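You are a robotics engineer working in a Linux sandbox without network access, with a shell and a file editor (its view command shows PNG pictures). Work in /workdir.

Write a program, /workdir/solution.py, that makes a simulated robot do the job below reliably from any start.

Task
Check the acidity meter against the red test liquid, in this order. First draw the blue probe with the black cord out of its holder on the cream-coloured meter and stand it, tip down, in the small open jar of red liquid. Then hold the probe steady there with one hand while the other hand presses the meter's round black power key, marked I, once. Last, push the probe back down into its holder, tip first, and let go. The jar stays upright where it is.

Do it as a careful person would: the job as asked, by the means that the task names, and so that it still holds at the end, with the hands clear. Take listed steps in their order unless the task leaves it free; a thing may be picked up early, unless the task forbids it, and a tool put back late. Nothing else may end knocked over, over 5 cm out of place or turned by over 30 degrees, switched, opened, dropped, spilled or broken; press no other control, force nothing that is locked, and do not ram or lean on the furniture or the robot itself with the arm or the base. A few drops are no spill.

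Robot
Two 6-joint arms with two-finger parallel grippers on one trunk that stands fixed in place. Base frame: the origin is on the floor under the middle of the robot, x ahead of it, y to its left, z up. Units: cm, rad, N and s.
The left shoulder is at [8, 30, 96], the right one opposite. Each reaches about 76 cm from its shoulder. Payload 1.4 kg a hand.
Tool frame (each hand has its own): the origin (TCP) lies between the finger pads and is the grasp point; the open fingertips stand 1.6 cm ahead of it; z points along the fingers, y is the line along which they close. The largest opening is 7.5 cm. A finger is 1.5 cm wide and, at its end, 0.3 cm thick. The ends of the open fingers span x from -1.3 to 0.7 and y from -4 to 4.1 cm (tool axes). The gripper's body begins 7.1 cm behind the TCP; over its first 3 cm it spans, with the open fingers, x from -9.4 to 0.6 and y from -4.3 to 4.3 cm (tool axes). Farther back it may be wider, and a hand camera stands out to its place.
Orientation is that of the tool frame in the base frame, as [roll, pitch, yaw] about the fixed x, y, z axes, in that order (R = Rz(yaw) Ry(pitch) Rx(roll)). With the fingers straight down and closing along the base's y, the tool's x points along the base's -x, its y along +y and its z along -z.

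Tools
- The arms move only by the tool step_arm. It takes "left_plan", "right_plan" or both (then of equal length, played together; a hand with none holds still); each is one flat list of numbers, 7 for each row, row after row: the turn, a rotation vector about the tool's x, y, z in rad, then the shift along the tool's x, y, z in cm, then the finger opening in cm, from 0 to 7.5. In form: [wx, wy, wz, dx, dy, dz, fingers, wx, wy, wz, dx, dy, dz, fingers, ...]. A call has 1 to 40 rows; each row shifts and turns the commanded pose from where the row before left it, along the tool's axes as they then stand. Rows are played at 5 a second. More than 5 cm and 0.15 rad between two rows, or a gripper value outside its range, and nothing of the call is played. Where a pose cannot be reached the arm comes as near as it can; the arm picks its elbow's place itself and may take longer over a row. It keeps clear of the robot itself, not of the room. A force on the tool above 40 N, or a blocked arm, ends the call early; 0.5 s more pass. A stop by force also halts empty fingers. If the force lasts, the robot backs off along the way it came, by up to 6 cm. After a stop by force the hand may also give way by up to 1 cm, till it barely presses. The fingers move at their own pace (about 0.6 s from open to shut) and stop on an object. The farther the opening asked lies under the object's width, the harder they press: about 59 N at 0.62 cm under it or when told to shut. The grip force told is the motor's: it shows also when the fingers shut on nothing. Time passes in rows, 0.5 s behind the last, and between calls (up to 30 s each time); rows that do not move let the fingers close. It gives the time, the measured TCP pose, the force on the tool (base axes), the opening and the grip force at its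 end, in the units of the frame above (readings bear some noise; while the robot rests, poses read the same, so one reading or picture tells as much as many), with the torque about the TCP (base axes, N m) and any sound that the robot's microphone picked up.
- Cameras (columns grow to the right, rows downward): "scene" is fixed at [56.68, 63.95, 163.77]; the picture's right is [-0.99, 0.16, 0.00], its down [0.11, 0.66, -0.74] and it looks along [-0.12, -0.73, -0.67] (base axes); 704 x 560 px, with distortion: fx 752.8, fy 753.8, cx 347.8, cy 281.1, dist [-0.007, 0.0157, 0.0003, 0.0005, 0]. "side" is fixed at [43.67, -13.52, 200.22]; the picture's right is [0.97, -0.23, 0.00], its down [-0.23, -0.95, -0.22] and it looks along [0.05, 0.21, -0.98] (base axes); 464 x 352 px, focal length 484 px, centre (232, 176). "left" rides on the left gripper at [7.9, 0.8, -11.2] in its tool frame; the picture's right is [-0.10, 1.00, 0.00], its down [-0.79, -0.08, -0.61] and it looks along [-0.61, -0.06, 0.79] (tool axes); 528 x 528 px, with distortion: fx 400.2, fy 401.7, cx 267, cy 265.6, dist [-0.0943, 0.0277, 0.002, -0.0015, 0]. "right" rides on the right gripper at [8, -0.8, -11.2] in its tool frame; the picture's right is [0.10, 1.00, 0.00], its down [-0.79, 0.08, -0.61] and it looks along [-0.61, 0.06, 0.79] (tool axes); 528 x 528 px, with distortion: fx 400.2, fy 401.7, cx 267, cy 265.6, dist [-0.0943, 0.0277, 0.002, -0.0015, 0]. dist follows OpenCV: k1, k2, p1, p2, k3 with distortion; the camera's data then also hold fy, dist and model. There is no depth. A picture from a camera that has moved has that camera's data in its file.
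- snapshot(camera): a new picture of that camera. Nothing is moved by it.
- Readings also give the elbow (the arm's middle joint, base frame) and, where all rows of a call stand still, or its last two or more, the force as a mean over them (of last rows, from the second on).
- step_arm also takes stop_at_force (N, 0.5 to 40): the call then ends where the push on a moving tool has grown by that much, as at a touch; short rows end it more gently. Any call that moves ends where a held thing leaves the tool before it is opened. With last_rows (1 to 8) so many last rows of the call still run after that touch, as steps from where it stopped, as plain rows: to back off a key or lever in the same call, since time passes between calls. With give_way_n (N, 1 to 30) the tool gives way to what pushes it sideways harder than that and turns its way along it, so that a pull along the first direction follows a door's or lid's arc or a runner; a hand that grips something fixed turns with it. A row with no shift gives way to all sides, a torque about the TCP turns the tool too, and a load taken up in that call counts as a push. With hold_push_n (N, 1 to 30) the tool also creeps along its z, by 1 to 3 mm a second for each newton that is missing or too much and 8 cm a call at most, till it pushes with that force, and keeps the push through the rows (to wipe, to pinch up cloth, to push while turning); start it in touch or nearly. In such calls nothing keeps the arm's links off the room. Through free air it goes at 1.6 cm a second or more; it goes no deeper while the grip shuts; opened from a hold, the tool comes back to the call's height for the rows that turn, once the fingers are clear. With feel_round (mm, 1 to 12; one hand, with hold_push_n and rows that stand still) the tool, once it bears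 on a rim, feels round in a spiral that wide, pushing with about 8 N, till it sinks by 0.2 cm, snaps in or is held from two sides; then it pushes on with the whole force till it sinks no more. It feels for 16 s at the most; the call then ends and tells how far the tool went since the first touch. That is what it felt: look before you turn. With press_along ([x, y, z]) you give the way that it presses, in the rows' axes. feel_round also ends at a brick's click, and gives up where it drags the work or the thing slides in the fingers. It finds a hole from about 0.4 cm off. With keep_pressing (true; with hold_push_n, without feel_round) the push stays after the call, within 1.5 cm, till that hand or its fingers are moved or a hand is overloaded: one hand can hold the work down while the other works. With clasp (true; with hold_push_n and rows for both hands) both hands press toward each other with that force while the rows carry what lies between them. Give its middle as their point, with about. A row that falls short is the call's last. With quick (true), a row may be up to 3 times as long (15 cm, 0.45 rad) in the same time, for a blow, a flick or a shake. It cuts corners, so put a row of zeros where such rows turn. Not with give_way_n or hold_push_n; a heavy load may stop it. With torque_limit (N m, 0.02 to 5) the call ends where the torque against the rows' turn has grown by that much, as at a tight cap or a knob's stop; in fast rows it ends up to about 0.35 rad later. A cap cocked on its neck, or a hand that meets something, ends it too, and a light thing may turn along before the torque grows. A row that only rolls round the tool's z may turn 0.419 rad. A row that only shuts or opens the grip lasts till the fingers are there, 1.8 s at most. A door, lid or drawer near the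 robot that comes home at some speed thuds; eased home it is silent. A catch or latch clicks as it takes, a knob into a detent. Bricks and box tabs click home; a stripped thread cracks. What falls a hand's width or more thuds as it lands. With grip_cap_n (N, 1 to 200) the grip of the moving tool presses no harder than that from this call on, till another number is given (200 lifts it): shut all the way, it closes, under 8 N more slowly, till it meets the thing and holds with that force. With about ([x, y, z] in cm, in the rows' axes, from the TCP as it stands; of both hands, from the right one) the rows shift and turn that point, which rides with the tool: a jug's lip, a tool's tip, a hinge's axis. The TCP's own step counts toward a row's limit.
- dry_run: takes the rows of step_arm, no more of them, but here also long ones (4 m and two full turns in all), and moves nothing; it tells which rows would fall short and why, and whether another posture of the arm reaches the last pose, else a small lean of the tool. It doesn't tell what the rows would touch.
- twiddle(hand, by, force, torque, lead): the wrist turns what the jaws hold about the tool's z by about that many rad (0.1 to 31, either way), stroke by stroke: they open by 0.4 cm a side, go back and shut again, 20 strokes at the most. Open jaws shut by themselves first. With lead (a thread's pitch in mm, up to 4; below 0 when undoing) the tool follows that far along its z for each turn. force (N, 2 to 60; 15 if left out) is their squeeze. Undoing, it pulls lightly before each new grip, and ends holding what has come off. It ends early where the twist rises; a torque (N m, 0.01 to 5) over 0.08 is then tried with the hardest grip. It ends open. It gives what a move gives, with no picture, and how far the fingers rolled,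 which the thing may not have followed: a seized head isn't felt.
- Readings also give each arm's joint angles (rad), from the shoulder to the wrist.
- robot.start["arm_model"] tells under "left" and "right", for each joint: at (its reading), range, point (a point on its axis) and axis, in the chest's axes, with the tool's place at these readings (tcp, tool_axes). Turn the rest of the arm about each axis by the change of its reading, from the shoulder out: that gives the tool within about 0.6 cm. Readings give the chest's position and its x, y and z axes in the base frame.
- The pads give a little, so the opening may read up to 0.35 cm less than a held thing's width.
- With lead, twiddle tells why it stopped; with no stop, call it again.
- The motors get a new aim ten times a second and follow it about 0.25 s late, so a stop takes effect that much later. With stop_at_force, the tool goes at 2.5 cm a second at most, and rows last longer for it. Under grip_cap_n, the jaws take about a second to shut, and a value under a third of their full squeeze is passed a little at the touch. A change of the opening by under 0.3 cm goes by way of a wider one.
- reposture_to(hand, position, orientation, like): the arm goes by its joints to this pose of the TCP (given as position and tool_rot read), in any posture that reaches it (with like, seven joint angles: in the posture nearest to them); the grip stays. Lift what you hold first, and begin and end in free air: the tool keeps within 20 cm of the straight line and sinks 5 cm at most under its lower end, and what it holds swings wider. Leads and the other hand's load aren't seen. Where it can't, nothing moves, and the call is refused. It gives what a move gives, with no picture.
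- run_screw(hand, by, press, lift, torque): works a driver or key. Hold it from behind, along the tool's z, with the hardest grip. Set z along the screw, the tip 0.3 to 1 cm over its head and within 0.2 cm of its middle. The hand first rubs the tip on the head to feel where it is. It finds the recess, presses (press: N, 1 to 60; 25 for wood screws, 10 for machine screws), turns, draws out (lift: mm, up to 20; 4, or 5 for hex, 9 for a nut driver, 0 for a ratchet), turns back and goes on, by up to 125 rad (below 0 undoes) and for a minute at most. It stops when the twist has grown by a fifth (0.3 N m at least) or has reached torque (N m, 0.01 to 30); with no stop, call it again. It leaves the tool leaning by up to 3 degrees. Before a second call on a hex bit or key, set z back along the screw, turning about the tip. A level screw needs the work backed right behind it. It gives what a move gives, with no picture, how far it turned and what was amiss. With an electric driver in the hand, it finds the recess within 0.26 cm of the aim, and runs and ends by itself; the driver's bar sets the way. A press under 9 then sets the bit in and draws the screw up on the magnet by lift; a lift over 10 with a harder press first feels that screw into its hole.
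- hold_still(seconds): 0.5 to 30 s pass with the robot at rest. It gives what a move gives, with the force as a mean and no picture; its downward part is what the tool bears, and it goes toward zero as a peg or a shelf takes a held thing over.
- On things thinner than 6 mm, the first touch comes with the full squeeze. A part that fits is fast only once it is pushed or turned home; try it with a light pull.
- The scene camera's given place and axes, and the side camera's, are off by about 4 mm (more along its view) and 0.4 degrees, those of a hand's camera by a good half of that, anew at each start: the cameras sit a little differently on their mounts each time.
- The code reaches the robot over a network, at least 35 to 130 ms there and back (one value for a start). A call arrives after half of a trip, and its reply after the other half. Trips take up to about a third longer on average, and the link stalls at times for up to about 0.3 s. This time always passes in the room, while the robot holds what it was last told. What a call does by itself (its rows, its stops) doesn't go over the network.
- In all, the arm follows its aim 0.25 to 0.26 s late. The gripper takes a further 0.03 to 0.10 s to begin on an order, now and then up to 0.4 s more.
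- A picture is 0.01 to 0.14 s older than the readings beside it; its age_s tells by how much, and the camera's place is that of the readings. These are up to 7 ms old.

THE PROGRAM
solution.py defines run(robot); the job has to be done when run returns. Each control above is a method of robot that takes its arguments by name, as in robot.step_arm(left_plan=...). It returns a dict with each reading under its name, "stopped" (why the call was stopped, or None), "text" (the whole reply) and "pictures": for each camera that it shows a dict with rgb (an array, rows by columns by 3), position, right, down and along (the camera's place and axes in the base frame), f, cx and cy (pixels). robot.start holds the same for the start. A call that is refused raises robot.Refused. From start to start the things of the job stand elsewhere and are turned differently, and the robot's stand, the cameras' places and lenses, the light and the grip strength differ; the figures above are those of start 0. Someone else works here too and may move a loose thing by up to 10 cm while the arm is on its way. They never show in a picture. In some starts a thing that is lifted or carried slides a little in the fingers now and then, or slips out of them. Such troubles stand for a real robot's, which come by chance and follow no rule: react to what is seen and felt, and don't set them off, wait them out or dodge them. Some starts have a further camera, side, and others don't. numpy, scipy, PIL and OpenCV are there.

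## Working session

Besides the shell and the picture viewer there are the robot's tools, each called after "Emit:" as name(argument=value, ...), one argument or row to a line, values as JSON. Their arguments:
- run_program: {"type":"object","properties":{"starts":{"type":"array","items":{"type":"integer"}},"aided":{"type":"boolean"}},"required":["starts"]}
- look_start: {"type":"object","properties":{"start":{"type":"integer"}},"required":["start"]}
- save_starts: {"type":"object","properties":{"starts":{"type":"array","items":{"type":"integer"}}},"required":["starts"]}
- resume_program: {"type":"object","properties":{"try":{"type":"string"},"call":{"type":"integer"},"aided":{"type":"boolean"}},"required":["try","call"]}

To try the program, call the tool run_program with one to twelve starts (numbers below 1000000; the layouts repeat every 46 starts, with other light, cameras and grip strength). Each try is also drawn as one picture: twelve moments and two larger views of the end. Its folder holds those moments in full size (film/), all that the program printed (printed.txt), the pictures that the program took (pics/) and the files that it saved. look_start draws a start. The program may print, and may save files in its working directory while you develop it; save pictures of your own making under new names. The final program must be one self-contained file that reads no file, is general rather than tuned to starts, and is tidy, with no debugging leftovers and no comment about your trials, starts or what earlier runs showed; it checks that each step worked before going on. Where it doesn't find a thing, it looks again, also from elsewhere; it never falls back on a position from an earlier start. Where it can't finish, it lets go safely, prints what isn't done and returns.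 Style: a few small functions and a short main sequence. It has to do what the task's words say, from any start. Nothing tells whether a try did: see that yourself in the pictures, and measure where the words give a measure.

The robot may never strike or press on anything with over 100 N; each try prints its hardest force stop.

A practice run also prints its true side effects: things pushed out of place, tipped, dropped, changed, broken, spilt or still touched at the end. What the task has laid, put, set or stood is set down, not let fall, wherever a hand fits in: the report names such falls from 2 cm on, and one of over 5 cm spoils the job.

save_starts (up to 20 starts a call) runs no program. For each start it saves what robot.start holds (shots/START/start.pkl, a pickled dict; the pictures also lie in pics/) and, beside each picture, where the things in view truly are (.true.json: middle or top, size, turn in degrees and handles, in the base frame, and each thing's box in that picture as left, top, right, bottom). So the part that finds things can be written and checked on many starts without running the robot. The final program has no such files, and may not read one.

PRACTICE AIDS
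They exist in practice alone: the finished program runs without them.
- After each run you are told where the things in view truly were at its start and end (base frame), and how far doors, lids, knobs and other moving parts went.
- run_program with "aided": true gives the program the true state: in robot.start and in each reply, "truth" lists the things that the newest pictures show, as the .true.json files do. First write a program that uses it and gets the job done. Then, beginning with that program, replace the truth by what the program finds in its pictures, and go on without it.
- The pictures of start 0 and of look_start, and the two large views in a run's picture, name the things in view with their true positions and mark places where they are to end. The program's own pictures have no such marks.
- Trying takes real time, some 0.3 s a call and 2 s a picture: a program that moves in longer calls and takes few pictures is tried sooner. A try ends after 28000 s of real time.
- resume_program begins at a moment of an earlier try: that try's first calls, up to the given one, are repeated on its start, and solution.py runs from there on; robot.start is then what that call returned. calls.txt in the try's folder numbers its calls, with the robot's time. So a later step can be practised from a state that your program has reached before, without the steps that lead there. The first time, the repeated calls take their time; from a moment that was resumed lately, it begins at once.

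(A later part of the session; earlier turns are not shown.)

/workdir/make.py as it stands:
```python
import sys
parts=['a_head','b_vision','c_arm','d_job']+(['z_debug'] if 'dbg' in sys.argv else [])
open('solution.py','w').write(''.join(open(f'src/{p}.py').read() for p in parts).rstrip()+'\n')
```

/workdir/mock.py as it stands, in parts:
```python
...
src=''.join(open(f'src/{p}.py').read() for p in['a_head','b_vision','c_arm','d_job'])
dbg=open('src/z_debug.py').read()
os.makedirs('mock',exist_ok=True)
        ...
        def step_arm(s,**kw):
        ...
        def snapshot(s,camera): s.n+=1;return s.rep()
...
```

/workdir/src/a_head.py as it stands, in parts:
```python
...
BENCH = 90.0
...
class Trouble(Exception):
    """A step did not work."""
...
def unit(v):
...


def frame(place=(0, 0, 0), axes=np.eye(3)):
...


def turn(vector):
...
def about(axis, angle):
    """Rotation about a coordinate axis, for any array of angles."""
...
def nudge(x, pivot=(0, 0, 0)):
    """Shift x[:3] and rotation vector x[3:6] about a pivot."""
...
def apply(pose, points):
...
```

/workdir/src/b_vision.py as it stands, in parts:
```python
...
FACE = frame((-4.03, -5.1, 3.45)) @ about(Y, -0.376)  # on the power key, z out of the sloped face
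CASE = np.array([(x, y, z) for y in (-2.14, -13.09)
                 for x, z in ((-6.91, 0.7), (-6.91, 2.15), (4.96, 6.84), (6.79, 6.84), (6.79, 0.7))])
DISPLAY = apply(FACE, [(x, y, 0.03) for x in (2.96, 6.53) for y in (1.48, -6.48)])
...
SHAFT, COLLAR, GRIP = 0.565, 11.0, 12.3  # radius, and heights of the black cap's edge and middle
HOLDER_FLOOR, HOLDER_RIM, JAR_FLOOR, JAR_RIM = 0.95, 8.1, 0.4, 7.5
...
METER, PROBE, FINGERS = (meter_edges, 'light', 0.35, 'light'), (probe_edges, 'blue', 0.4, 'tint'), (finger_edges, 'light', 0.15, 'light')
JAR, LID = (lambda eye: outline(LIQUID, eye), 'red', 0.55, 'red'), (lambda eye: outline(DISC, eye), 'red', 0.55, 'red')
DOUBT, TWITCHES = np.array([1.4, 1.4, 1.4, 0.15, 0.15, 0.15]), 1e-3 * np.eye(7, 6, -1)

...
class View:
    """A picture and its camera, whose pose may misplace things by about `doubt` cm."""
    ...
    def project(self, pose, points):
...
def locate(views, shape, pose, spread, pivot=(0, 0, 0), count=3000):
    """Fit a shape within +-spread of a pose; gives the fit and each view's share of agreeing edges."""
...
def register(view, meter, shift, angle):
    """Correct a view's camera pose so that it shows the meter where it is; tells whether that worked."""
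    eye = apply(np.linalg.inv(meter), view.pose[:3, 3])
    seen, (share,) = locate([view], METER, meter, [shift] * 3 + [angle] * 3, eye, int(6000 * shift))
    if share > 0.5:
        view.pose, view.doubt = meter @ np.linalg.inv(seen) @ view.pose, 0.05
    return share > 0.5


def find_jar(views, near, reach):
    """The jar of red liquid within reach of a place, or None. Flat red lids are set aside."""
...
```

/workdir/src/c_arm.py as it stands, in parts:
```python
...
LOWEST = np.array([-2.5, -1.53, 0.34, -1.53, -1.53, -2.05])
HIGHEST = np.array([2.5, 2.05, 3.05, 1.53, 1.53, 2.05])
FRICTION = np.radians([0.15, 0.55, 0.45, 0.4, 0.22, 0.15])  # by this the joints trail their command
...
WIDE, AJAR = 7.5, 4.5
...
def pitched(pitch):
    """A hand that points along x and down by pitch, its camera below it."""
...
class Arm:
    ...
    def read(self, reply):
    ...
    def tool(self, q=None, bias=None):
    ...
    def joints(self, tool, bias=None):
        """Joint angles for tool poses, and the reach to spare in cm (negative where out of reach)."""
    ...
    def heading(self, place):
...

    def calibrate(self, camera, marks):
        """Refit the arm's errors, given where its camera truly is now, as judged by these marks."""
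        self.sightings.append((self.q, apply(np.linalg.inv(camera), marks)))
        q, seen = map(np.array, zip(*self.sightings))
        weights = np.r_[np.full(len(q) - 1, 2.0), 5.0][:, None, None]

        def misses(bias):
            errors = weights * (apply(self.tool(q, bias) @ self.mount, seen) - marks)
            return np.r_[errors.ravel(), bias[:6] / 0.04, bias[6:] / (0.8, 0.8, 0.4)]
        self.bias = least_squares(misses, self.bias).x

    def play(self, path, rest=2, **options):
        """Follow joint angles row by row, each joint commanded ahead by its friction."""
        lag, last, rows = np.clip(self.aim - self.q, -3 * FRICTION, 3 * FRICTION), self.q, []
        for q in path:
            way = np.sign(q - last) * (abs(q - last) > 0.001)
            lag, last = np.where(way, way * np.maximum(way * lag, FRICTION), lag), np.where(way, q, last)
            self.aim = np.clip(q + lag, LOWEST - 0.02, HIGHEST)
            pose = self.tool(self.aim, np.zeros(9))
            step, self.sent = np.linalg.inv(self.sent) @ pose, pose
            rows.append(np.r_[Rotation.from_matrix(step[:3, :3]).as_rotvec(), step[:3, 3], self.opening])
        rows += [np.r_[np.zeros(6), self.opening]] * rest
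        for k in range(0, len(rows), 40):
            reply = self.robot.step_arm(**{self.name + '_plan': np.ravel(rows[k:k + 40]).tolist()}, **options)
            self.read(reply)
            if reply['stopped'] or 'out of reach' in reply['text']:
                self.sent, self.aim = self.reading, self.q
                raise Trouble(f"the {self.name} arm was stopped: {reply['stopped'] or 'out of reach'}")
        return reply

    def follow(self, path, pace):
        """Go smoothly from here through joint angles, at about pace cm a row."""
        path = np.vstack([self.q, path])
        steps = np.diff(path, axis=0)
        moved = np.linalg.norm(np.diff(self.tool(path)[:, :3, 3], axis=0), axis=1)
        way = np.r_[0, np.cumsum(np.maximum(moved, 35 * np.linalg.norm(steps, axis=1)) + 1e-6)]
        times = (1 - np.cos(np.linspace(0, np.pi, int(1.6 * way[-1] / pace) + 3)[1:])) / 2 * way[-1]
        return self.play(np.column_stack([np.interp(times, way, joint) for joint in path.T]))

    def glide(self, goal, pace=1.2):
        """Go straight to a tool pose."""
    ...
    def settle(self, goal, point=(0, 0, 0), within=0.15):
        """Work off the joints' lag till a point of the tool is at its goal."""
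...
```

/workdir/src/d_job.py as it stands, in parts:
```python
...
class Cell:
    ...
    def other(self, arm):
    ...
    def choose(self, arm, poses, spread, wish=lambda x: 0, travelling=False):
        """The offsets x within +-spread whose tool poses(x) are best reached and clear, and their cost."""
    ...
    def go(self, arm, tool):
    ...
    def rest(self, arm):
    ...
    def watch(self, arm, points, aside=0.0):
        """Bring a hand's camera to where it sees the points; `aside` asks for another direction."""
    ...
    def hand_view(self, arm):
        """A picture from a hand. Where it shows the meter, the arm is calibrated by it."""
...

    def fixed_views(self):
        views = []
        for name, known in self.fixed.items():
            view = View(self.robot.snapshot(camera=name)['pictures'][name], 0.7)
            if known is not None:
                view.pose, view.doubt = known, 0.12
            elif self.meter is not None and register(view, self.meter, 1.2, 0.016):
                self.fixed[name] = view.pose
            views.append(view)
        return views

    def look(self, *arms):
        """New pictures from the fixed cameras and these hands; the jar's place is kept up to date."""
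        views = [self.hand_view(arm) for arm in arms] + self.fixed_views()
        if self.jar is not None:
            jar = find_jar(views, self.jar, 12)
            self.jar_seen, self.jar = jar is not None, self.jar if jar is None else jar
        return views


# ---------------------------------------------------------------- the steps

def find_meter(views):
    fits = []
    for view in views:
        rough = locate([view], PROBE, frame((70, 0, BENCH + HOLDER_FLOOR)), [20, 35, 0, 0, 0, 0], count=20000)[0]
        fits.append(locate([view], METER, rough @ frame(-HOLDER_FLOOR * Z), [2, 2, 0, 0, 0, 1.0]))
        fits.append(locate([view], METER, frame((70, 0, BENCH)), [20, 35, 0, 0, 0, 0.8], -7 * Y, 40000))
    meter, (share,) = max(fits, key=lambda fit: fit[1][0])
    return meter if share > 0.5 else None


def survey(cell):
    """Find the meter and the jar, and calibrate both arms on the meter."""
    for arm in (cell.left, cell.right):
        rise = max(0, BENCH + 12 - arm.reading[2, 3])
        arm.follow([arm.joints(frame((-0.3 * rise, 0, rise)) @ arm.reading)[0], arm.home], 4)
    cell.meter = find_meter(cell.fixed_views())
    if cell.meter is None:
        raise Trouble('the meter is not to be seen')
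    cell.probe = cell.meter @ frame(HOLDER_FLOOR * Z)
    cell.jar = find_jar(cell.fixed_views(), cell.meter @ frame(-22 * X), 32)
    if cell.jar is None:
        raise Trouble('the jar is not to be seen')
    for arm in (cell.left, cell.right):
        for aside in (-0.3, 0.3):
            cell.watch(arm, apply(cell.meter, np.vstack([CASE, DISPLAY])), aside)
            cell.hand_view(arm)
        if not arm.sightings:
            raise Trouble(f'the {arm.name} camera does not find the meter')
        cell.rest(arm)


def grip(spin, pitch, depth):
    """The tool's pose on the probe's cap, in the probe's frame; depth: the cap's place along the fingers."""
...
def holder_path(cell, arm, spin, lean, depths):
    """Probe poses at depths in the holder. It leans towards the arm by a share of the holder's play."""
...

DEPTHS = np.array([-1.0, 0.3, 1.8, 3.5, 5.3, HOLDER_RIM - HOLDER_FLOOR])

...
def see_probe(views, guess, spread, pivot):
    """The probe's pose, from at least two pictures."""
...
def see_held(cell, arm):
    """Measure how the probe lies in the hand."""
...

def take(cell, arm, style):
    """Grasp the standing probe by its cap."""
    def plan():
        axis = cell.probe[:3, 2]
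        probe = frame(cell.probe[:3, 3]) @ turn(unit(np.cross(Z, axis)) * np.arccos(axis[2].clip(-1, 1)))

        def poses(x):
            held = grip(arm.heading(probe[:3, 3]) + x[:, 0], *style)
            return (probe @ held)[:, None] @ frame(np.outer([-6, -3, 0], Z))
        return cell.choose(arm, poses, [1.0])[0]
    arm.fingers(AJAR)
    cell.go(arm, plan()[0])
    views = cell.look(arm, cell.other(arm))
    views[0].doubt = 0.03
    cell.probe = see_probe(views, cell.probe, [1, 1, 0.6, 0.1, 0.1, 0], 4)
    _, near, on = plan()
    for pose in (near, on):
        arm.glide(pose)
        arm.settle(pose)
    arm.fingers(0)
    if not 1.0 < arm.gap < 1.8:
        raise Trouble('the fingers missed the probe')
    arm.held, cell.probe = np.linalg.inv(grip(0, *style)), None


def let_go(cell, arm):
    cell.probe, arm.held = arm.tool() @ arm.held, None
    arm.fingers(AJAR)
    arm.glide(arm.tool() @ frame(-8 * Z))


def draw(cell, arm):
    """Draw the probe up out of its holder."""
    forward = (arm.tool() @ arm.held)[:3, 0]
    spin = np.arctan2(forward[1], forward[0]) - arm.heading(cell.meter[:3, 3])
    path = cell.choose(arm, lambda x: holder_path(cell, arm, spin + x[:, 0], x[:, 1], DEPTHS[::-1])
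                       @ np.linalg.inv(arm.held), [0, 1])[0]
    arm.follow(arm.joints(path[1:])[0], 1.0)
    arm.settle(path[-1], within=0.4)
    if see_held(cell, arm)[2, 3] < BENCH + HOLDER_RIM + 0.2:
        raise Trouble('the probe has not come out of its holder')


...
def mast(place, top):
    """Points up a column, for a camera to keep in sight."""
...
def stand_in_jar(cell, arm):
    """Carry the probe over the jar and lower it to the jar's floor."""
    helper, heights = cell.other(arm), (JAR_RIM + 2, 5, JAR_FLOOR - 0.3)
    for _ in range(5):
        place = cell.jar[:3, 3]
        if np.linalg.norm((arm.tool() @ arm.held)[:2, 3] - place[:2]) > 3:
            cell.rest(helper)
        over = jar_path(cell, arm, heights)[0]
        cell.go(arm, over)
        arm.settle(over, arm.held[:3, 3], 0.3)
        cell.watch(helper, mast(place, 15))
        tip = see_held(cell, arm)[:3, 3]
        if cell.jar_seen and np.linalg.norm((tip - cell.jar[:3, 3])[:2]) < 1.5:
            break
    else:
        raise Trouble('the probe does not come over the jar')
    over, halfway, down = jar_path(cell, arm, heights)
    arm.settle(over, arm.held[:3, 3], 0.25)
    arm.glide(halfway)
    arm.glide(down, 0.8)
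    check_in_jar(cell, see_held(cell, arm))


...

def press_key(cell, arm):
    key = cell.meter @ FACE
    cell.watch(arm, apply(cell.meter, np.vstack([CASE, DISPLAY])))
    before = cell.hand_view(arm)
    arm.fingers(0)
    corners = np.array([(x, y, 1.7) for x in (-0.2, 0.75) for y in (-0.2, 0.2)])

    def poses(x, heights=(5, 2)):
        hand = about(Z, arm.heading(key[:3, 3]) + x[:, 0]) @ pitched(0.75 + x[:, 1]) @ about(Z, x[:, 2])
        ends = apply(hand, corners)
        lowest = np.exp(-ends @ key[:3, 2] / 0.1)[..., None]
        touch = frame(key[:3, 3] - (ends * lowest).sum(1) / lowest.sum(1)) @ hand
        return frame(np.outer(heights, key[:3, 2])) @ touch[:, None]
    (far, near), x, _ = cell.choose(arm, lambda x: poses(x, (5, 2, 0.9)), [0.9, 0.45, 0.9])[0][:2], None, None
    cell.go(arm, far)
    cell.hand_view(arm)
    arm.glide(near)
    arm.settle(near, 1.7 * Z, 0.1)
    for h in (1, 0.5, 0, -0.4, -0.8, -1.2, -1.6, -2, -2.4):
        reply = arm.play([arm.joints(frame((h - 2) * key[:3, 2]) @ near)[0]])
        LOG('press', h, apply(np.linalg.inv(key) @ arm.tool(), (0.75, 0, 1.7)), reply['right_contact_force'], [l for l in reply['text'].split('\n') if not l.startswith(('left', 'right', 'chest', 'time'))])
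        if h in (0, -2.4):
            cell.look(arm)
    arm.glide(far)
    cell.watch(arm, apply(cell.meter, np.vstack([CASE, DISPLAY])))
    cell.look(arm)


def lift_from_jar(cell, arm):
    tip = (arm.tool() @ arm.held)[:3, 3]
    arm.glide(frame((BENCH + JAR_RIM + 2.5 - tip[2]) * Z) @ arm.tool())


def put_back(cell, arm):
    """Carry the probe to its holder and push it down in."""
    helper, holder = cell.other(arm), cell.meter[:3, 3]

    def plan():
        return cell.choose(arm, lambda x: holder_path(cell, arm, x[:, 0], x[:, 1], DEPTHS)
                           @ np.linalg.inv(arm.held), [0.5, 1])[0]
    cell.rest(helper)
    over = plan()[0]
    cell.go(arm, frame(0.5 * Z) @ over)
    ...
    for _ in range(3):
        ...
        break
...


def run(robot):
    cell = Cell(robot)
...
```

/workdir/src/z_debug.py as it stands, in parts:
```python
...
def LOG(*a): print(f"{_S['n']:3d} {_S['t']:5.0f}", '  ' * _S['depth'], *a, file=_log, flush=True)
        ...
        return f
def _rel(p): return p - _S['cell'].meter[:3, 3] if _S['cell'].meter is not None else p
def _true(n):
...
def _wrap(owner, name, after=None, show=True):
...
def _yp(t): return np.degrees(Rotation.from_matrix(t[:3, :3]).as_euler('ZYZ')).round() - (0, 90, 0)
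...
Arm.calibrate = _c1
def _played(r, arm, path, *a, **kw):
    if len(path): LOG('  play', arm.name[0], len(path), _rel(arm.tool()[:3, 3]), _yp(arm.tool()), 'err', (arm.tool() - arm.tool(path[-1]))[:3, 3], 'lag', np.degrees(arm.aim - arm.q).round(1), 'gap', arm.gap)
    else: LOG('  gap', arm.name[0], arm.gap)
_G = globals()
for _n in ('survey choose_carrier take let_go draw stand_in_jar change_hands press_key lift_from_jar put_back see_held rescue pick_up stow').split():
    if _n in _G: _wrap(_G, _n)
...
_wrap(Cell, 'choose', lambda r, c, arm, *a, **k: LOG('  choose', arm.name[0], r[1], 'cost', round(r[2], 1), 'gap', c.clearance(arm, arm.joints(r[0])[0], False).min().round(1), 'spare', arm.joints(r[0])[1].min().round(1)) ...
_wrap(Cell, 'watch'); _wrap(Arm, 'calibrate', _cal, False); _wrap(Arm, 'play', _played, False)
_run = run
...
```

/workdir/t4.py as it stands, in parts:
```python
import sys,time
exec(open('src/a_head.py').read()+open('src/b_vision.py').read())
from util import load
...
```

View /workdir/m.png

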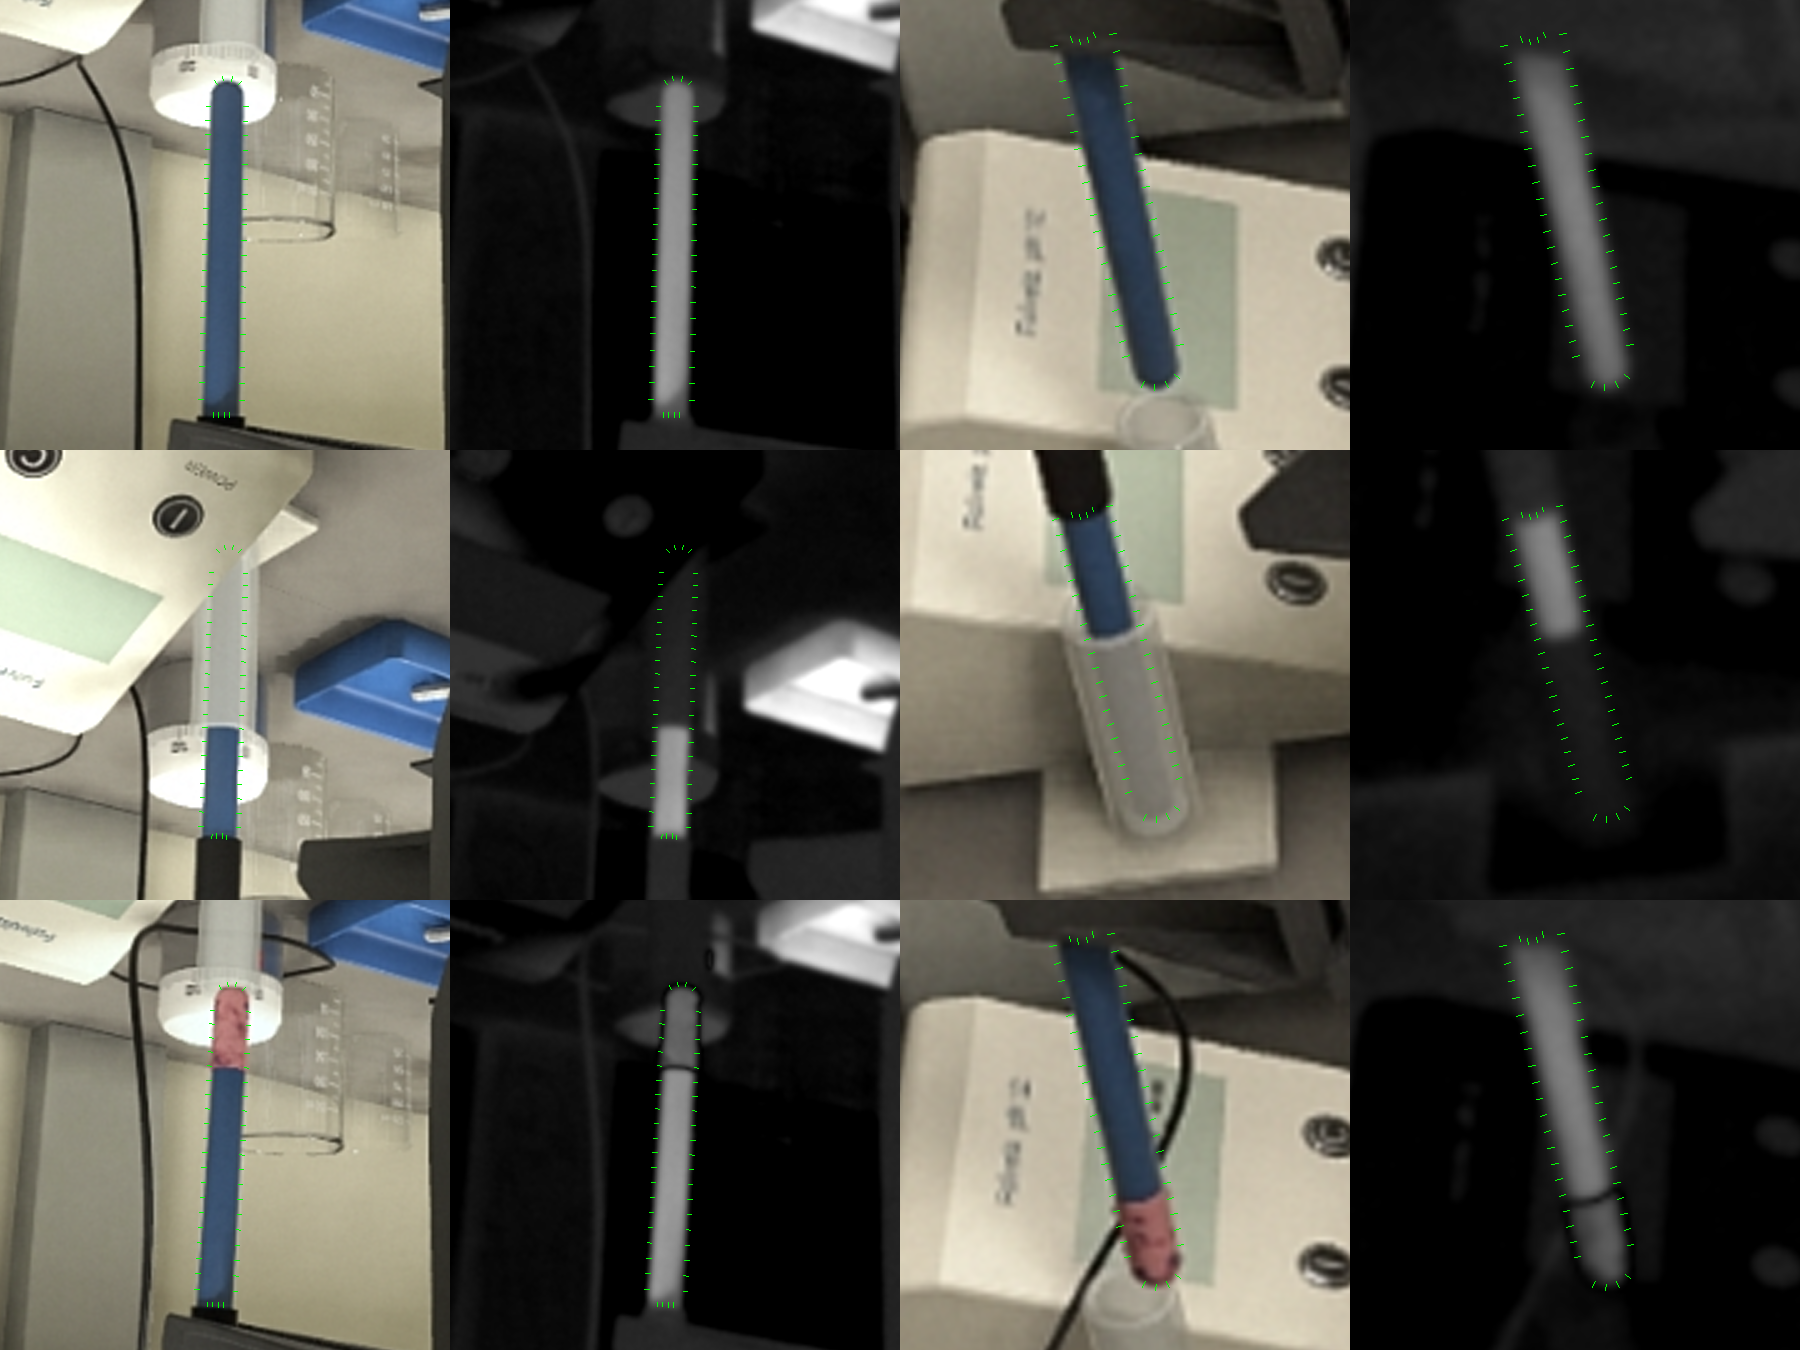

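```bash
cd /workdir; export OMP_NUM_THREADS=1 OPENBLAS_NUM_THREADS=1; cat mock.py; cat t4.py; python - <<'E'
s=open('src/c_arm.py').read()
old=s[s.index("    def calibrate("):]
new='''    def calibrate(self, camera, marks):
        """Refit the arm's errors, given where its camera truly is now, as judged by these marks."""
        self.sightings.append((self.q, apply(np.linalg.inv(camera), marks), marks))
        q, seen, marks = map(np.array, zip(*self.sightings))
        weights = np.r_[np.full(len(q) - 1, 1.5), 5.0][:, None, None]

        def misses(bias):
            errors = weights * (apply(self.tool(q, bias) @ self.mount, seen) - marks)
            return np.r_[errors.ravel(), bias[:6] / 0.04, bias[6:] / (0.8, 0.8, 0.4)]
        self.bias = least_squares(misses, self.bias).x

    def send(self, aims, rest=2, **options):
        """Command joint angles row by row; gives the reply's text."""
        rows = []
        for aim in aims:
            self.aim = np.clip(aim, LOWEST - 0.02, HIGHEST)
            pose = self.tool(self.aim, np.zeros(9))
            step, self.sent = np.linalg.inv(self.sent) @ pose, pose
            rows.append(np.r_[Rotation.from_matrix(step[:3, :3]).as_rotvec(), step[:3, 3], self.opening])
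        rows += [np.r_[np.zeros(6), self.opening]] * rest
        for k in range(0, len(rows), 40):
            reply = self.robot.step_arm(**{self.name + '_plan': np.ravel(rows[k:k + 40]).tolist()}, **options)
            self.read(reply)
            if reply['stopped'] or 'out of reach' in reply['text']:
                self.sent, self.aim = self.reading, self.q
                raise Trouble(f"the {self.name} arm was stopped: {reply['stopped'] or 'out of reach'}")
        return reply['text']

    def follow(self, path, pace):
        """Go smoothly through joint angles at about pace cm a row, commanding ahead by the friction."""
        path = np.vstack([self.q, path])
        moved = np.linalg.norm(np.diff(self.tool(path)[:, :3, 3], axis=0), axis=1)
        way = np.r_[0, np.cumsum(np.maximum(moved, 35 * np.linalg.norm(np.diff(path, axis=0), axis=1)) + 1e-6)]
        times = (1 - np.cos(np.linspace(0, np.pi, int(1.6 * way[-1] / pace) + 3))) / 2 * way[-1]
        path = np.column_stack([np.interp(times, way, joint) for joint in path.T])
        lag, aims = self.aim - self.q, []
        for q, step in zip(path[1:], np.diff(path, axis=0)):
            lag = lag + (np.sign(step) * FRICTION - lag) * np.minimum(1, 2 * abs(step) / FRICTION)
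            aims.append(q + lag)
        self.send(aims)

    def glide(self, goal, pace=1.2):
        """Go straight to a tool pose."""
        here = self.tool()
        step = np.linalg.inv(here) @ goal
        x = np.r_[step[:3, 3], Rotation.from_matrix(step[:3, :3]).as_rotvec()]
        self.follow(self.joints(here @ nudge(np.outer(np.linspace(0, 1, 9)[1:], x)))[0], pace)

    def steer(self, point, goal, joints, axes, share=1.0):
        """Shift the command of some joints, so as to bring a point of the tool to its goal along some axes."""
        places = apply(self.tool(self.q + TWITCHES), point)
        slopes, step = (places[1:] - places[0]).T / TWITCHES.max(), np.zeros(6)
        miss = share * (goal - places[0])[axes]
        step[joints] = np.linalg.lstsq(slopes[np.ix_(axes, joints)], miss, rcond=None)[0]
        return self.send(self.aim + np.outer(np.linspace(0, 1, int(np.linalg.norm(miss) / 0.4) + 3)[1:], step))

    def centre(self, point, goal, within=0.1):
        """Bring a point that hangs below the wrist over a goal. The wrist does it, as it sticks least."""
        for _ in range(10):
            if np.hypot(*(apply(self.tool(), point) - goal)[:2]) > within:
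                self.steer(point, goal, [3, 4], [0, 1], 0.7)

    def lower(self, by):
        """Command the tool down by the shoulder alone: near the bench that leaves its place as it is."""
        return self.steer(0 * Z, self.tool()[:3, 3] - by * Z, [1], [2])

    def bears(self):
        """Whether something holds the tool up against its command."""
        return (self.aim - self.q)[1] > 3.3 * FRICTION[1]

    def level(self, point, height, within=0.35):
        """Bring a point of the tool to a height, or as far down as it will go."""
        for _ in range(8):
            miss = apply(self.tool(), point)[2] - height
            if miss < -within or miss > within and not self.bears():
                self.lower(np.clip(0.7 * miss, -3, 0.6))

    def fingers(self, opening):
        self.opening = opening
        self.send([], rest=6, grip_cap_n=35)
'''
s=s.replace(old,new)
open('src/c_arm.py','w').write(s)

s=open('src/b_vision.py').read()
s=s.replace('''    if share > 0.5:
        view.pose, view.doubt = meter @ np.linalg.inv(seen) @ view.pose, 0.05
    return share > 0.5''','''    if share > SURE:
        view.pose, view.doubt = meter @ np.linalg.inv(seen) @ view.pose, 0.05
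    return share > SURE''').replace("DOUBT, TWITCHES =","SURE = 0.62  # share of the meter's edges that must agree\nDOUBT, TWITCHES =")
open('src/b_vision.py','w').write(s)

s=open('src/d_job.py').read()
old=s[s.index("    def fixed_views("):s.index("# ---------------------------------------------------------------- the steps")]
new='''    def fixed_views(self):
        views = []
        for name, known in self.fixed.items():
            view = View(self.robot.snapshot(camera=name)['pictures'][name], 0.7)
            if known is not None:
                view.pose, view.doubt = known, 0.07
            views.append(view)
        return views

    def follow_meter(self, views):
        """Keep the meter's place up to date, and correct new fixed cameras by it."""
        sure = [view for view in views if view.doubt < 0.1]
        for shift, angle in ((0.5, 0.03), (12, 0.5)) if sure else ():
            meter, shares = locate(sure, METER, self.meter, [shift, shift, 0, 0, 0, angle], -7 * Y, int(1500 * shift))
            if shares.max() > SURE:
                if self.probe is not None and np.hypot(*(self.probe - self.meter)[:2, 3]) < 1:
                    self.probe = meter @ np.linalg.inv(self.meter) @ self.probe
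                self.meter = meter
                break
        for name, view in zip(self.fixed, views):
            if self.fixed[name] is None and register(view, self.meter, 1.2, 0.016):
                self.fixed[name] = view.pose

    def look(self, *arms):
        """New pictures from these hands and the fixed cameras; the places of meter and jar are kept up to date."""
        views = self.fixed_views()
        self.follow_meter(views)
        views = [self.hand_view(arm) for arm in arms] + views
        if self.jar is not None:
            jar = find_jar(views, self.jar, 12)
            self.jar_seen, self.jar = jar is not None, self.jar if jar is None else jar
        return views


'''
s=s.replace(old,new)
s=s.replace("cell.jar = find_jar(cell.fixed_views(), cell","cell.jar = find_jar(cell.look(), cell")
s=s.replace("""aside)
            cell.hand_view(arm)""","""aside)
            cell.look(arm)""")
s=s.replace("DEPTHS = np.array([-1.0, 0.3,","DEPTHS = np.array([-1.3, 0.3,")
old=s[s.index("def take("):s.index("def let_go")]
new='''def take(cell, arm, style):
    """Grasp the standing probe by its cap."""
    def plan():
        axis = cell.probe[:3, 2]
        probe = frame(cell.probe[:3, 3]) @ turn(unit(np.cross(Z, axis)) * np.arccos(axis[2].clip(-1, 1)))

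        def poses(x):
            held = grip(arm.heading(probe[:3, 3]) + x[:, 0], *style)
            return (probe @ held)[:, None] @ frame(np.outer([-6, -3, 0], Z))
        return cell.choose(arm, poses, [1.0])[0]
    arm.fingers(AJAR)
    for _ in range(4):
        expected = apply(cell.probe, GRIP * Z)
        cell.go(arm, plan()[0])
        views = cell.look(arm, cell.other(arm))
        views[0].doubt = 0.03
        cell.probe = see_probe(views, cell.probe, [1, 1, 0.6, 0.1, 0.1, 0], 4)
        if np.linalg.norm(apply(cell.probe, GRIP * Z) - expected) < 1.5:
            break
    on = plan()[-1]
    arm.glide(on)
    arm.level(0 * Z, on[2, 3])
    arm.fingers(0)
    if not 1.0 < arm.gap < 1.8:
        raise Trouble('the fingers missed the probe')
    arm.held, cell.probe = np.linalg.inv(grip(0, *style)), None


'''
s=s.replace(old,new)
s=s.replace("""    arm.settle(path[-1], within=0.4)
""","""    arm.level(arm.held[:3, 3], BENCH + HOLDER_RIM + 1.6, 0.6)
""")
s=s.replace("""        arm.settle(over, arm.held[:3, 3], 0.3)
""","""        arm.level(arm.held[:3, 3], BENCH + heights[0], 0.7)
""")
s=s.replace("""    arm.settle(over, arm.held[:3, 3], 0.25)
    arm.glide(halfway)
    arm.glide(down, 0.8)
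""","""    arm.follow(arm.joints(np.array([over, halfway, down]))[0], 0.9)
    arm.level(arm.held[:3, 3], BENCH + JAR_FLOOR - 0.2, 0.2)
""").replace("(JAR_RIM + 2, 5, JAR_FLOOR - 0.3)","(JAR_RIM + 2, 5, JAR_FLOOR + 0.2)")
old=s[s.index("def press_key("):s.index("def lift_from_jar")]
new='''def writing(cell, arm):
    """The share of the meter's display that is dark, as a hand's camera sees it."""
    cell.watch(arm, apply(cell.meter, np.vstack([CASE, DISPLAY])))
    view = cell.look(arm)[0]
    grid = np.stack(np.meshgrid(np.linspace(3.4, 6.1, 30), np.linspace(-6, 1, 70), 0), -1)[:, :, 0]
    light = cv2.remap(view.tones['light'], view.project(cell.meter @ FACE, grid).astype('f4'), None, cv2.INTER_LINEAR)
    return np.mean(light < 0.65 * np.median(light))


def poke(cell, arm):
    """Press once on the power key with the shut fingers; tells whether it clicked."""
    corners = np.array([(x, y, 1.7) for x in (-0.2, 0.75) for y in (-0.2, 0.2)])

    def lowest(hand):
        weights = np.exp(-apply(hand, corners) @ (cell.meter @ FACE)[:3, 2] / 0.1)
        return weights @ corners / weights.sum(-1, keepdims=True)

    def poses(x):
        hand = about(Z, arm.heading(key) + x[:, 0]) @ pitched(0.75 + x[:, 1]) @ about(Z, x[:, 2])
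        return frame(key + np.outer((5, 2, 0.9), Z)) @ (hand @ frame(-lowest(hand)))[:, None]
    arm.fingers(0)
    for _ in range(4):
        key = apply(cell.meter, FACE[:3, 3])
        far, near, _ = cell.choose(arm, poses, [0.9, 0.45, 0.9])[0]
        cell.go(arm, far)
        cell.look(arm)
        if np.linalg.norm(apply(cell.meter, FACE[:3, 3]) - key) < 0.4:
            break
    key, end = apply(cell.meter, FACE[:3, 3]), lowest(frame(axes=near[:3, :3]))
    arm.glide(near)
    arm.centre(end, key)
    for _ in range(16):
        clicked = 'click' in arm.lower(0.4)
        LOG('press', apply(np.linalg.inv(cell.meter @ FACE) @ arm.tool(), end), clicked)
        if clicked or (arm.aim - arm.q)[1] > 5 * FRICTION[1]:
            break
    arm.lower(-6)
    return clicked


def press_key(cell, arm):
    before = writing(cell, arm)
    for _ in range(3):
        clicked = poke(cell, arm)
        after = writing(cell, arm)
        LOG('display', before, after)
        if clicked or after > before + 0.04:
            return
    raise Trouble('the power key does not answer')


'''
s=s.replace(old,new)
old=s[s.index("def put_back("):s.index("def run(")]
new='''def holder_plan(cell, arm):
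    return cell.choose(arm, lambda x: holder_path(cell, arm, x[:, 0], x[:, 1], DEPTHS) @ np.linalg.inv(arm.held),
                       [0.5, 1])[0]


def in_holder(cell, probe):
    """How far the probe's axis is off the holder's at the rim, and how deep its tip lies under the rim."""
    tip, axis = probe[:3, 3] - apply(cell.meter, HOLDER_RIM * Z), probe[:3, 2]
    return np.hypot(*(tip - axis * min(tip[2], 0) / axis[2])[:2]), -tip[2]


def line_up(cell, arm, aside):
    """Bring the probe's tip right over the holder's mouth."""
    helper, off, tilt = cell.other(arm), np.inf, 0
    for _ in range(8):
        if off > 2:
            cell.rest(helper)
            cell.go(arm, frame(0.5 * Z) @ holder_plan(cell, arm)[0])
            cell.watch(helper, np.vstack([apply(cell.meter, CASE), mast(cell.meter[:3, 3] + 8 * Z, 8)]), aside)
        else:
            if off > 0.7 or tilt > 0.06:
                arm.glide(frame(0.4 * Z) @ over)
            arm.centre(arm.held[:3, 3], cell.meter[:3, 3], 0.08)
        arm.level(arm.held[:3, 3], BENCH + HOLDER_RIM + 1.4, 0.6)
        probe = see_held(cell, arm)
        (off, depth), over = in_holder(cell, probe), holder_plan(cell, arm)[0]
        tilt = np.linalg.norm(probe[:3, 2] - (over @ arm.held)[:3, 2])
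        if off < 0.2 and tilt < 0.06:
            return
    if off > 0.4:
        raise Trouble('the probe does not come over its holder')


def put_back(cell, arm):
    """Carry the probe to its holder and push it down in."""
    for aside in (0, -0.4, 0.4):
        line_up(cell, arm, aside)
        arm.level(arm.held[:3, 3], BENCH + HOLDER_RIM - 1.7)
        off, depth = in_holder(cell, see_held(cell, arm))
        LOG('inserted', off, depth)
        if off < 0.6 and depth > 0.8:
            break
        arm.level(arm.held[:3, 3], BENCH + HOLDER_RIM + 1.4)
    else:
        raise Trouble('the probe does not go into its holder')
    arm.follow(arm.joints(holder_plan(cell, arm)[3:])[0], 0.8)
    arm.level(arm.held[:3, 3], BENCH)
    off, depth = in_holder(cell, see_held(cell, arm))
    LOG('home', off, depth)
    if off > 0.6 or depth < DEPTHS[-1] - 0.5:
        raise Trouble('the probe does not go home')
    arm.lower(-0.7)
    let_go(cell, arm)
    cell.rest(arm)
    cell.rest(cell.other(arm))


'''
s=s.replace(old,new)
open('src/d_job.py','w').write(s)

s=open('src/z_debug.py').read()
old=s[s.index("def _played"):s.index("_G = globals()")]
new='''def _state(arm): return (_rel(arm.tool()[:3, 3] if arm.held is None else apply(arm.tool(), arm.held[:3, 3])), _yp(arm.tool()), 'lag', np.degrees(arm.aim - arm.q).round(1), 'gap', arm.gap)
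def _played(r, arm, path, *a, **kw): LOG('  follow', arm.name[0], *_state(arm), 'err', (arm.tool() - arm.tool(path[-1]))[:3, 3])
def _steered(r, arm, point, goal, joints, *a, **kw): LOG('   steer', arm.name[0], joints, *_state(arm))
def _fm(r, c, views):
    d = c.meter[:3, 3] - _S.setdefault('m0', c.meter[:3, 3].copy())
    if np.linalg.norm(d - _S.get('md', 0)) > 0.08: LOG('METER', d, round(float(np.degrees(np.arctan2(c.meter[1, 0], c.meter[0, 0]))), 1)); _S['md'] = d
'''
s=s.replace(old,new)
s=s.replace("_wrap(Arm, 'play', _played, False)","_wrap(Arm, 'follow', _played, False); _wrap(Arm, 'steer', _steered, False); _wrap(Cell, 'follow_meter', _fm, False)\n_wrap(Arm, 'fingers', lambda r, arm, o: LOG('  gap', arm.name[0], arm.gap), False)")
s=s.replace("see_held rescue","line_up poke rescue")
s=s.replace("def _rel(p): return p - _S['cell'].meter[:3, 3] if _S['cell'].meter is not None else p","def _rel(p): return p - _S['m0'] if 'm0' in _S else p")
open('src/z_debug.py','w').write(s)
E
python make.py dbg; python t4.py 2>&1 | tail -15
```

```text
import sys,time,os
from util import load
src=''.join(open(f'src/{p}.py').read() for p in['a_head','b_vision','c_arm','d_job'])
dbg=open('src/z_debug.py').read()
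os.makedirs('mock',exist_ok=True)
def one(s,jar=None):
    G={};exec(src,G);np=G['np'];frame=G['frame'];Rot=G['Rotation'];Z=G['Z']
    d,T=load(s);O=np.array(T['meter probe']['centre'])*[1,1,0]+[0,0,90];J=np.array(T['red buffer jar']['centre'])*[1,1,0]+[0,0,90]
    if jar is not None: J=J+jar
    class R:
        start=d
        def __init__(s): s.p={h:frame(d[h+'_position'],Rot.from_euler('xyz',d[h+'_tool_rot']).as_matrix()) for h in('left','right')};s.o={h:7.5 for h in s.p};s.t=0;s.n=0
        def rep(s):
            r=dict(stopped=None,text='',time_s=s.t,pictures=d['pictures'])
            for h,p in s.p.items(): r.update({h+'_position':p[:3,3],h+'_tool_rot':Rot.from_matrix(p[:3,:3]).as_euler('xyz'),h+'_opening':max(s.o[h],1.45),h+'_contact_force':0})
            return r
        def step_arm(s,**kw):
            for h in s.p:
                for r in np.reshape(kw.get(h+'_plan',[]),(-1,7)):
                    assert np.linalg.norm(r[:3])<.15 and np.linalg.norm(r[3:6])<5,r
                    s.p[h]=s.p[h]@frame(r[3:6],Rot.from_rotvec(r[:3]).as_matrix());s.o[h]=r[6];s.t+=.2
            s.t+=.5;return s.rep()
        def snapshot(s,camera): s.n+=1;return s.rep()
    G['FRICTION']=G['FRICTION']*0
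    class V: doubt=0
    def hv(c,arm): arm.sightings=[1];c.robot.snapshot(camera=arm.name);return V()
    def fv(c): c.robot.snapshot(camera='scene');c.robot.snapshot(camera='side');return [V(),V()]
    G['Cell'].hand_view=hv;G['Cell'].fixed_views=fv
    G['find_meter']=lambda v:frame(O);G['find_jar']=lambda *a:frame(J)
    def loc(views,shape,guess,spread,*a):
        if spread[3]>.4:
            w=O+[2,2,0]-J;w/=np.linalg.norm(w);guess=frame(J+[0,0,3.9])@G['turn'](np.cross(Z,w)*.35)@frame(-3.7*Z)
        return guess,np.ones(len(views))
    G['locate']=loc
    exec(dbg.replace("'log.txt'",f"'mock/{s}.txt'"),G)
    r=R();t=time.time();G['run'](r)
    L=open(f'mock/{s}.txt').read().split('\n');ch=[l for l in L if ' choose ' in l]
    print(s,O[:2],J[:2].round(1),'swap' if any('change_hands' in l for l in L) else '    ','t',round(r.t),'pics',r.n,'cpu',round(time.time()-t),'gap',min([float(l.split('gap')[1].split()[0]) for l in ch]+[9]),'cost',max([float(l.split('cost')[1].split()[0]) for l in ch]+[0]),[l.split('TROUBLE')[1] for l in L if 'TROUBLE' in l],flush=True)
if __name__=='__main__':
    for s in sys.argv[1:]: one(int(s))
import sys,time
exec(open('src/a_head.py').read()+open('src/b_vision.py').read())
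from util import load
np.set_printoptions(precision=2,suppress=True,linewidth=160)
for s in range(int(sys.argv[1]),60,2):
    d,T=load(s);t=time.time()
    V=[View(d['pictures'][c],.6) for c in('scene','side')]
    O=np.array(T['meter probe']['centre']);J=np.array(T['red buffer jar']['centre']);o=f'{s:2d} '
    F=[locate([v],METER,frame((70,0,90)),[20,35,0,0,0,.8],(0,-7,0),count=40000) for v in V];p=max(F,key=lambda f:f[1][0])[0];sh=np.array([f[1][0] for f in F])
    o+=f'{(p[:2,3]-O[:2])} {np.degrees(Rotation.from_matrix(p[:3,:3]).as_rotvec())[2]:.1f} {sh} | '
    ok=[register(v,p,1.2,.016) for v in V];o+=str(np.array(ok)*1)
    for vs in (V[:1],V[1:],V):
        import copy;vs=copy.deepcopy(vs)
        for v in vs:v.doubt=.2
        j=find_jar(vs,p@frame((-22,0,0)),32)
        o+=' None' if j is None else f' {(np.linalg.inv(p)@j)[:2,3]-(J-O)[:2]}'
    print(o,round(time.time()-t,1),flush=True)
Traceback (most recent call last):
  File "/workdir/t4.py", line 5, in <module>
    for s in range(int(sys.argv[1]),60,2):
                       ~~~~~~~~^^^
IndexError: list index out of range
```

```bash
cd /workdir; export OMP_NUM_THREADS=1 OPENBLAS_NUM_THREADS=1; (python t4.py 0 > o0.txt &  python t4.py 1 > o1.txt; wait); sort -n o0.txt o1.txt | cut -c1-130
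```

```text
 0 [ 0.1  -0.86] -0.2 [0.83 1.  ] | [1 1] [-0.07 -0.  ] [-0.02 -0.07] [-0.03 -0.02] 1.7
 1 [0.04 0.29] -0.2 [0.82 0.98] | [1 1] [-0.12 -0.16] [-0.33  0.04] [-0.22 -0.06] 1.7
 2 [-0.25 -0.32] 0.2 [0.94 0.87] | [1 1] [0.   0.01] [-0.17  0.03] [-0.08 -0.02] 1.5
 3 [-0.71 -0.01] 0.5 [0.97 0.77] | [1 1] [-0.1   0.04] [0.17 0.03] [0.03 0.04] 1.5
 4 [ 0.29 -0.15] 0.1 [0.84 0.89] | [1 1] [0.09 0.07] [-0.05  0.14] [0.03 0.12] 1.6
 5 [0.37 0.62] -0.0 [0.91 1.  ] | [1 1] [-0.09  0.08] [-0.26 -0.02] [-0.18  0.04] 1.5
 6 [-0.76  0.14] -0.0 [0.86 0.97] | [1 1] [-0.05  0.01] [-0.22  0.04] [-0.12  0.04] 1.9
 7 [0.01 0.87] 0.4 [0.97 0.87] | [1 1] [ 0.27 -0.24] [-0.35  0.17] [-0.02  0.05] 1.7
 8 [-0.18  0.35] -0.2 [0.79 0.92] | [1 1] [0.1  0.02] [-0.32 -0.06] [-0.12 -0.06] 1.6
 9 [-0.34  0.26] 0.2 [0.92 0.65] | [1 1] [0.08 0.03] [-0.07  0.14] [0.01 0.08] 1.5
10 [ 0.1  -0.79] -0.1 [0.91 0.95] | [1 1] [-0.03  0.07] [-0.01  0.09] [-0.03  0.09] 1.6
11 [0.64 0.09] -0.3 [0.87 0.93] | [1 1] [-0.03 -0.01] [-0.25  0.14] [-0.1   0.06] 1.9
12 [-0.17  0.26] -0.1 [0.79 0.99] | [1 1] [0.02 0.06] [-0.23 -0.12] [-0.14 -0.05] 1.9
13 [1.09 0.23] -0.1 [0.89 0.91] | [1 1] [ 0.07 -0.15] [-0.38  0.12] [-0.12 -0.09] 2.0
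14 [-0.29 -0.19] 0.1 [0.87 0.97] | [1 1] [0.04 0.11] [-0.05 -0.01] [0.01 0.07] 1.8
15 [-1.29 -0.46] 0.5 [0.96 0.87] | [1 1] [-0.01 -0.01] [-0.18  0.28] [-0.08  0.12] 1.7
16 [ 0.17 -0.13] 0.1 [0.85 0.97] | [1 1] [ 0.18 -0.11] [-0.41 -0.08] [-0.07 -0.05] 1.7
17 [0.78 0.37] -0.4 [0.87 0.96] | [1 1] None [-0.3  -0.03] [-7.79 14.96] 1.6
18 [0.4 0.1] 0.0 [0.81 1.  ] | [1 1] [ 0.03 -0.13] [-0.12 -0.05] [-0.04 -0.05] 1.6
19 [-0.14  0.27] -0.3 [0.91 0.98] | [1 1] [-0.03 -0.01] [-0.11  0.08] [-0.07  0.05] 1.7
20 [0.64 0.39] 0.7 [1.   0.84] | [1 1] [-0.12 -0.04] [-0.12  0.24] [-0.1   0.09] 1.8
21 [0.21 0.46] -0.1 [0.93 1.  ] | [1 1] [0.08 0.17] [-0.06  0.03] [0.  0.1] 1.9
22 [-0.22 -0.13] -0.1 [0.77 0.85] | [1 1] [-0.03  0.02] [-0.22  0.22] [-0.11  0.11] 1.6
23 [0.32 0.39] -0.2 [0.77 0.99] | [1 1] [-0.12 -0.09] [-0.34  0.09] [-0.22  0.03] 1.9
24 [0.21 0.42] -0.0 [0.87 0.98] | [1 1] [-0.16 -0.07] [-0.28 -0.05] [-0.22 -0.07] 1.7
25 [-0.49  0.74] 0.1 [0.73 1.  ] | [1 1] [ 0.1  -0.03] [-0.08 -0.11] [ 0.03 -0.06] 1.6
26 [0.62 0.27] -0.1 [0.85 0.93] | [1 1] [0.06 0.1 ] [-0.09  0.16] [0.   0.14] 1.7
27 [-0.92 -0.87] 0.1 [0.99 0.77] | [1 1] [-0.21  0.04] [-0.14  0.24] [-0.15  0.16] 1.6
28 [0.74 0.03] 0.2 [0.83 0.91] | [1 1] [0.16 0.08] [-3.39 27.88] [-0.01 -0.02] 1.5
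29 [-0.57 -0.43] -0.1 [0.99 0.9 ] | [1 1] None [-0.24  0.05] [-0.22  0.09] 1.8
30 [-0.3  0.2] -0.1 [0.91 1.  ] | [1 1] [ 0.08 -0.03] None [-0.04 -0.07] 1.7
31 [0.4  0.69] -0.3 [0.73 0.9 ] | [1 1] [-0.02  0.12] [-0.42  0.11] [-0.16  0.09] 1.9
32 [0.25 0.23] -0.2 [0.87 0.94] | [1 1] [-0.09 -0.09] [-0.37 -0.06] [-0.24 -0.06] 1.5
33 [-0.24 -0.34] -0.2 [0.77 0.92] | [1 1] [ 0.04 -0.02] [-0.19  0.14] [-0.05  0.04] 1.7
34 [0.3  0.57] 0.0 [0.89 1.  ] | [1 1] [-0.03  0.08] [-0.04  0.04] [-0.03  0.07] 1.4
35 [0.78 0.09] -0.6 [0.81 0.91] | [1 1] [-0.04  0.03] [-0.38  0.04] [-0.2   0.05] 1.5
36 [-0.36  0.09] 0.2 [0.94 0.89] | [1 1] [-0.19  0.09] [-0.25  0.25] [-0.21  0.16] 1.6
37 [-1.32 -0.46] 0.3 [0.95 0.93] | [1 1] [-0.05  0.06] [-0.29  0.14] [-0.17  0.1 ] 1.7
38 [ 1.08 -0.54] -0.4 [0.33 1.  ] | [1 1] [-0.1  -0.13] [-0.06 -0.1 ] [-0.11 -0.11] 1.4
39 [-1.3  -0.34] 0.1 [0.69 1.  ] | [1 1] [ 0.09 -0.07] [-0.03  0.08] [0.02 0.01] 1.8
40 [-0.59 -0.38] -0.6 [0.91 0.9 ] | [1 1] [-0.18 -0.  ] [-0.3  -0.07] [-0.22 -0.05] 1.4
41 [ 0.34 -0.92] -0.1 [0.77 0.91] | [1 1] [-0.02  0.04] [ 0.29 -0.28] [0.01 0.06] 1.7
42 [-0.05 -0.26] -0.5 [0.89 0.81] | [1 1] [0.02 0.11] [-0.28 -0.07] [-0.13  0.01] 1.8
43 [0.15 1.09] 0.2 [0.99 0.91] | [1 1] [0.13 0.07] [-0.13  0.13] [0.03 0.11] 1.6
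44 [0.46 0.22] 0.0 [0.74 0.91] | [1 1] [0.1  0.02] [-6.11 20.9 ] [-0.02  0.07] 1.4
45 [0.06 0.3 ] -0.2 [0.91 0.92] | [1 1] [-0.11  0.03] [-0.2   0.03] [-0.14  0.05] 1.7
46 [-0.16  0.01] -0.3 [0.97 0.91] | [1 1] [0.   0.13] [-0.37  0.11] [-0.17  0.07] 1.6
47 [ 0.11 -0.39] -0.3 [0.87 0.97] | [1 1] [-0.03  0.08] [-0.17 -0.06] [-0.11 -0.  ] 1.6
48 [-0.34  0.  ] -0.2 [0.67 0.99] | [1 1] [-0.02 -0.03] [-0.15 -0.08] [-0.07 -0.05] 1.3
49 [0.12 0.43] 0.2 [0.87 0.99] | [1 1] [ 7.88 14.19] [-0.24  0.06] [-0.09  0.1 ] 1.3
50 [-0.28 -0.21] -0.5 [0.87 0.99] | [1 1] [0.01 0.04] [-0.15  0.09] [-0.06  0.09] 1.6
51 [0.44 0.79] -0.0 [0.72 0.94] | [1 1] None [-0.19  0.  ] [-0.08 -0.01] 1.8
52 [-0.04  0.11] -0.3 [0.99 1.  ] | [1 1] [-0.11  0.18] [-0.09 -0.11] [-0.11  0.04] 1.7
53 [0.2  0.17] -0.1 [0.27 1.  ] | [0 1] [-0.65  1.39] [-0.19  0.02] [-0.37  1.41] 1.5
54 [-0.15 -0.23] -0.1 [0.91 0.97] | [1 1] [-0.02  0.05] [-0.16 -0.  ] [-0.09  0.05] 1.6
55 [0.29 1.22] 0.7 [0.99 0.86] | [1 1] [-0.02 -0.03] [-0.15  0.27] [-0.06  0.13] 1.5
56 [0.25 0.02] -0.5 [0.77 0.97] | [1 1] [-0.04 -0.06] [-0.46  0.12] [-0.22  0.  ] 1.9
57 [ 0.59 -0.08] -0.4 [0.87 1.  ] | [1 1] [-0.03  0.11] [-0.34  0.09] [-0.17  0.13] 1.7
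58 [-0.16 -0.64] -0.2 [0.9  0.95] | [1 1] [-0.05  0.1 ] [-0.01 -0.12] [-0.02  0.02] 1.6
59 [-0.27  0.33] -0.0 [0.84 0.95] | [1 1] [4.44 6.67] [-0.27  0.21] [-0.23  0.12] 1.6
```

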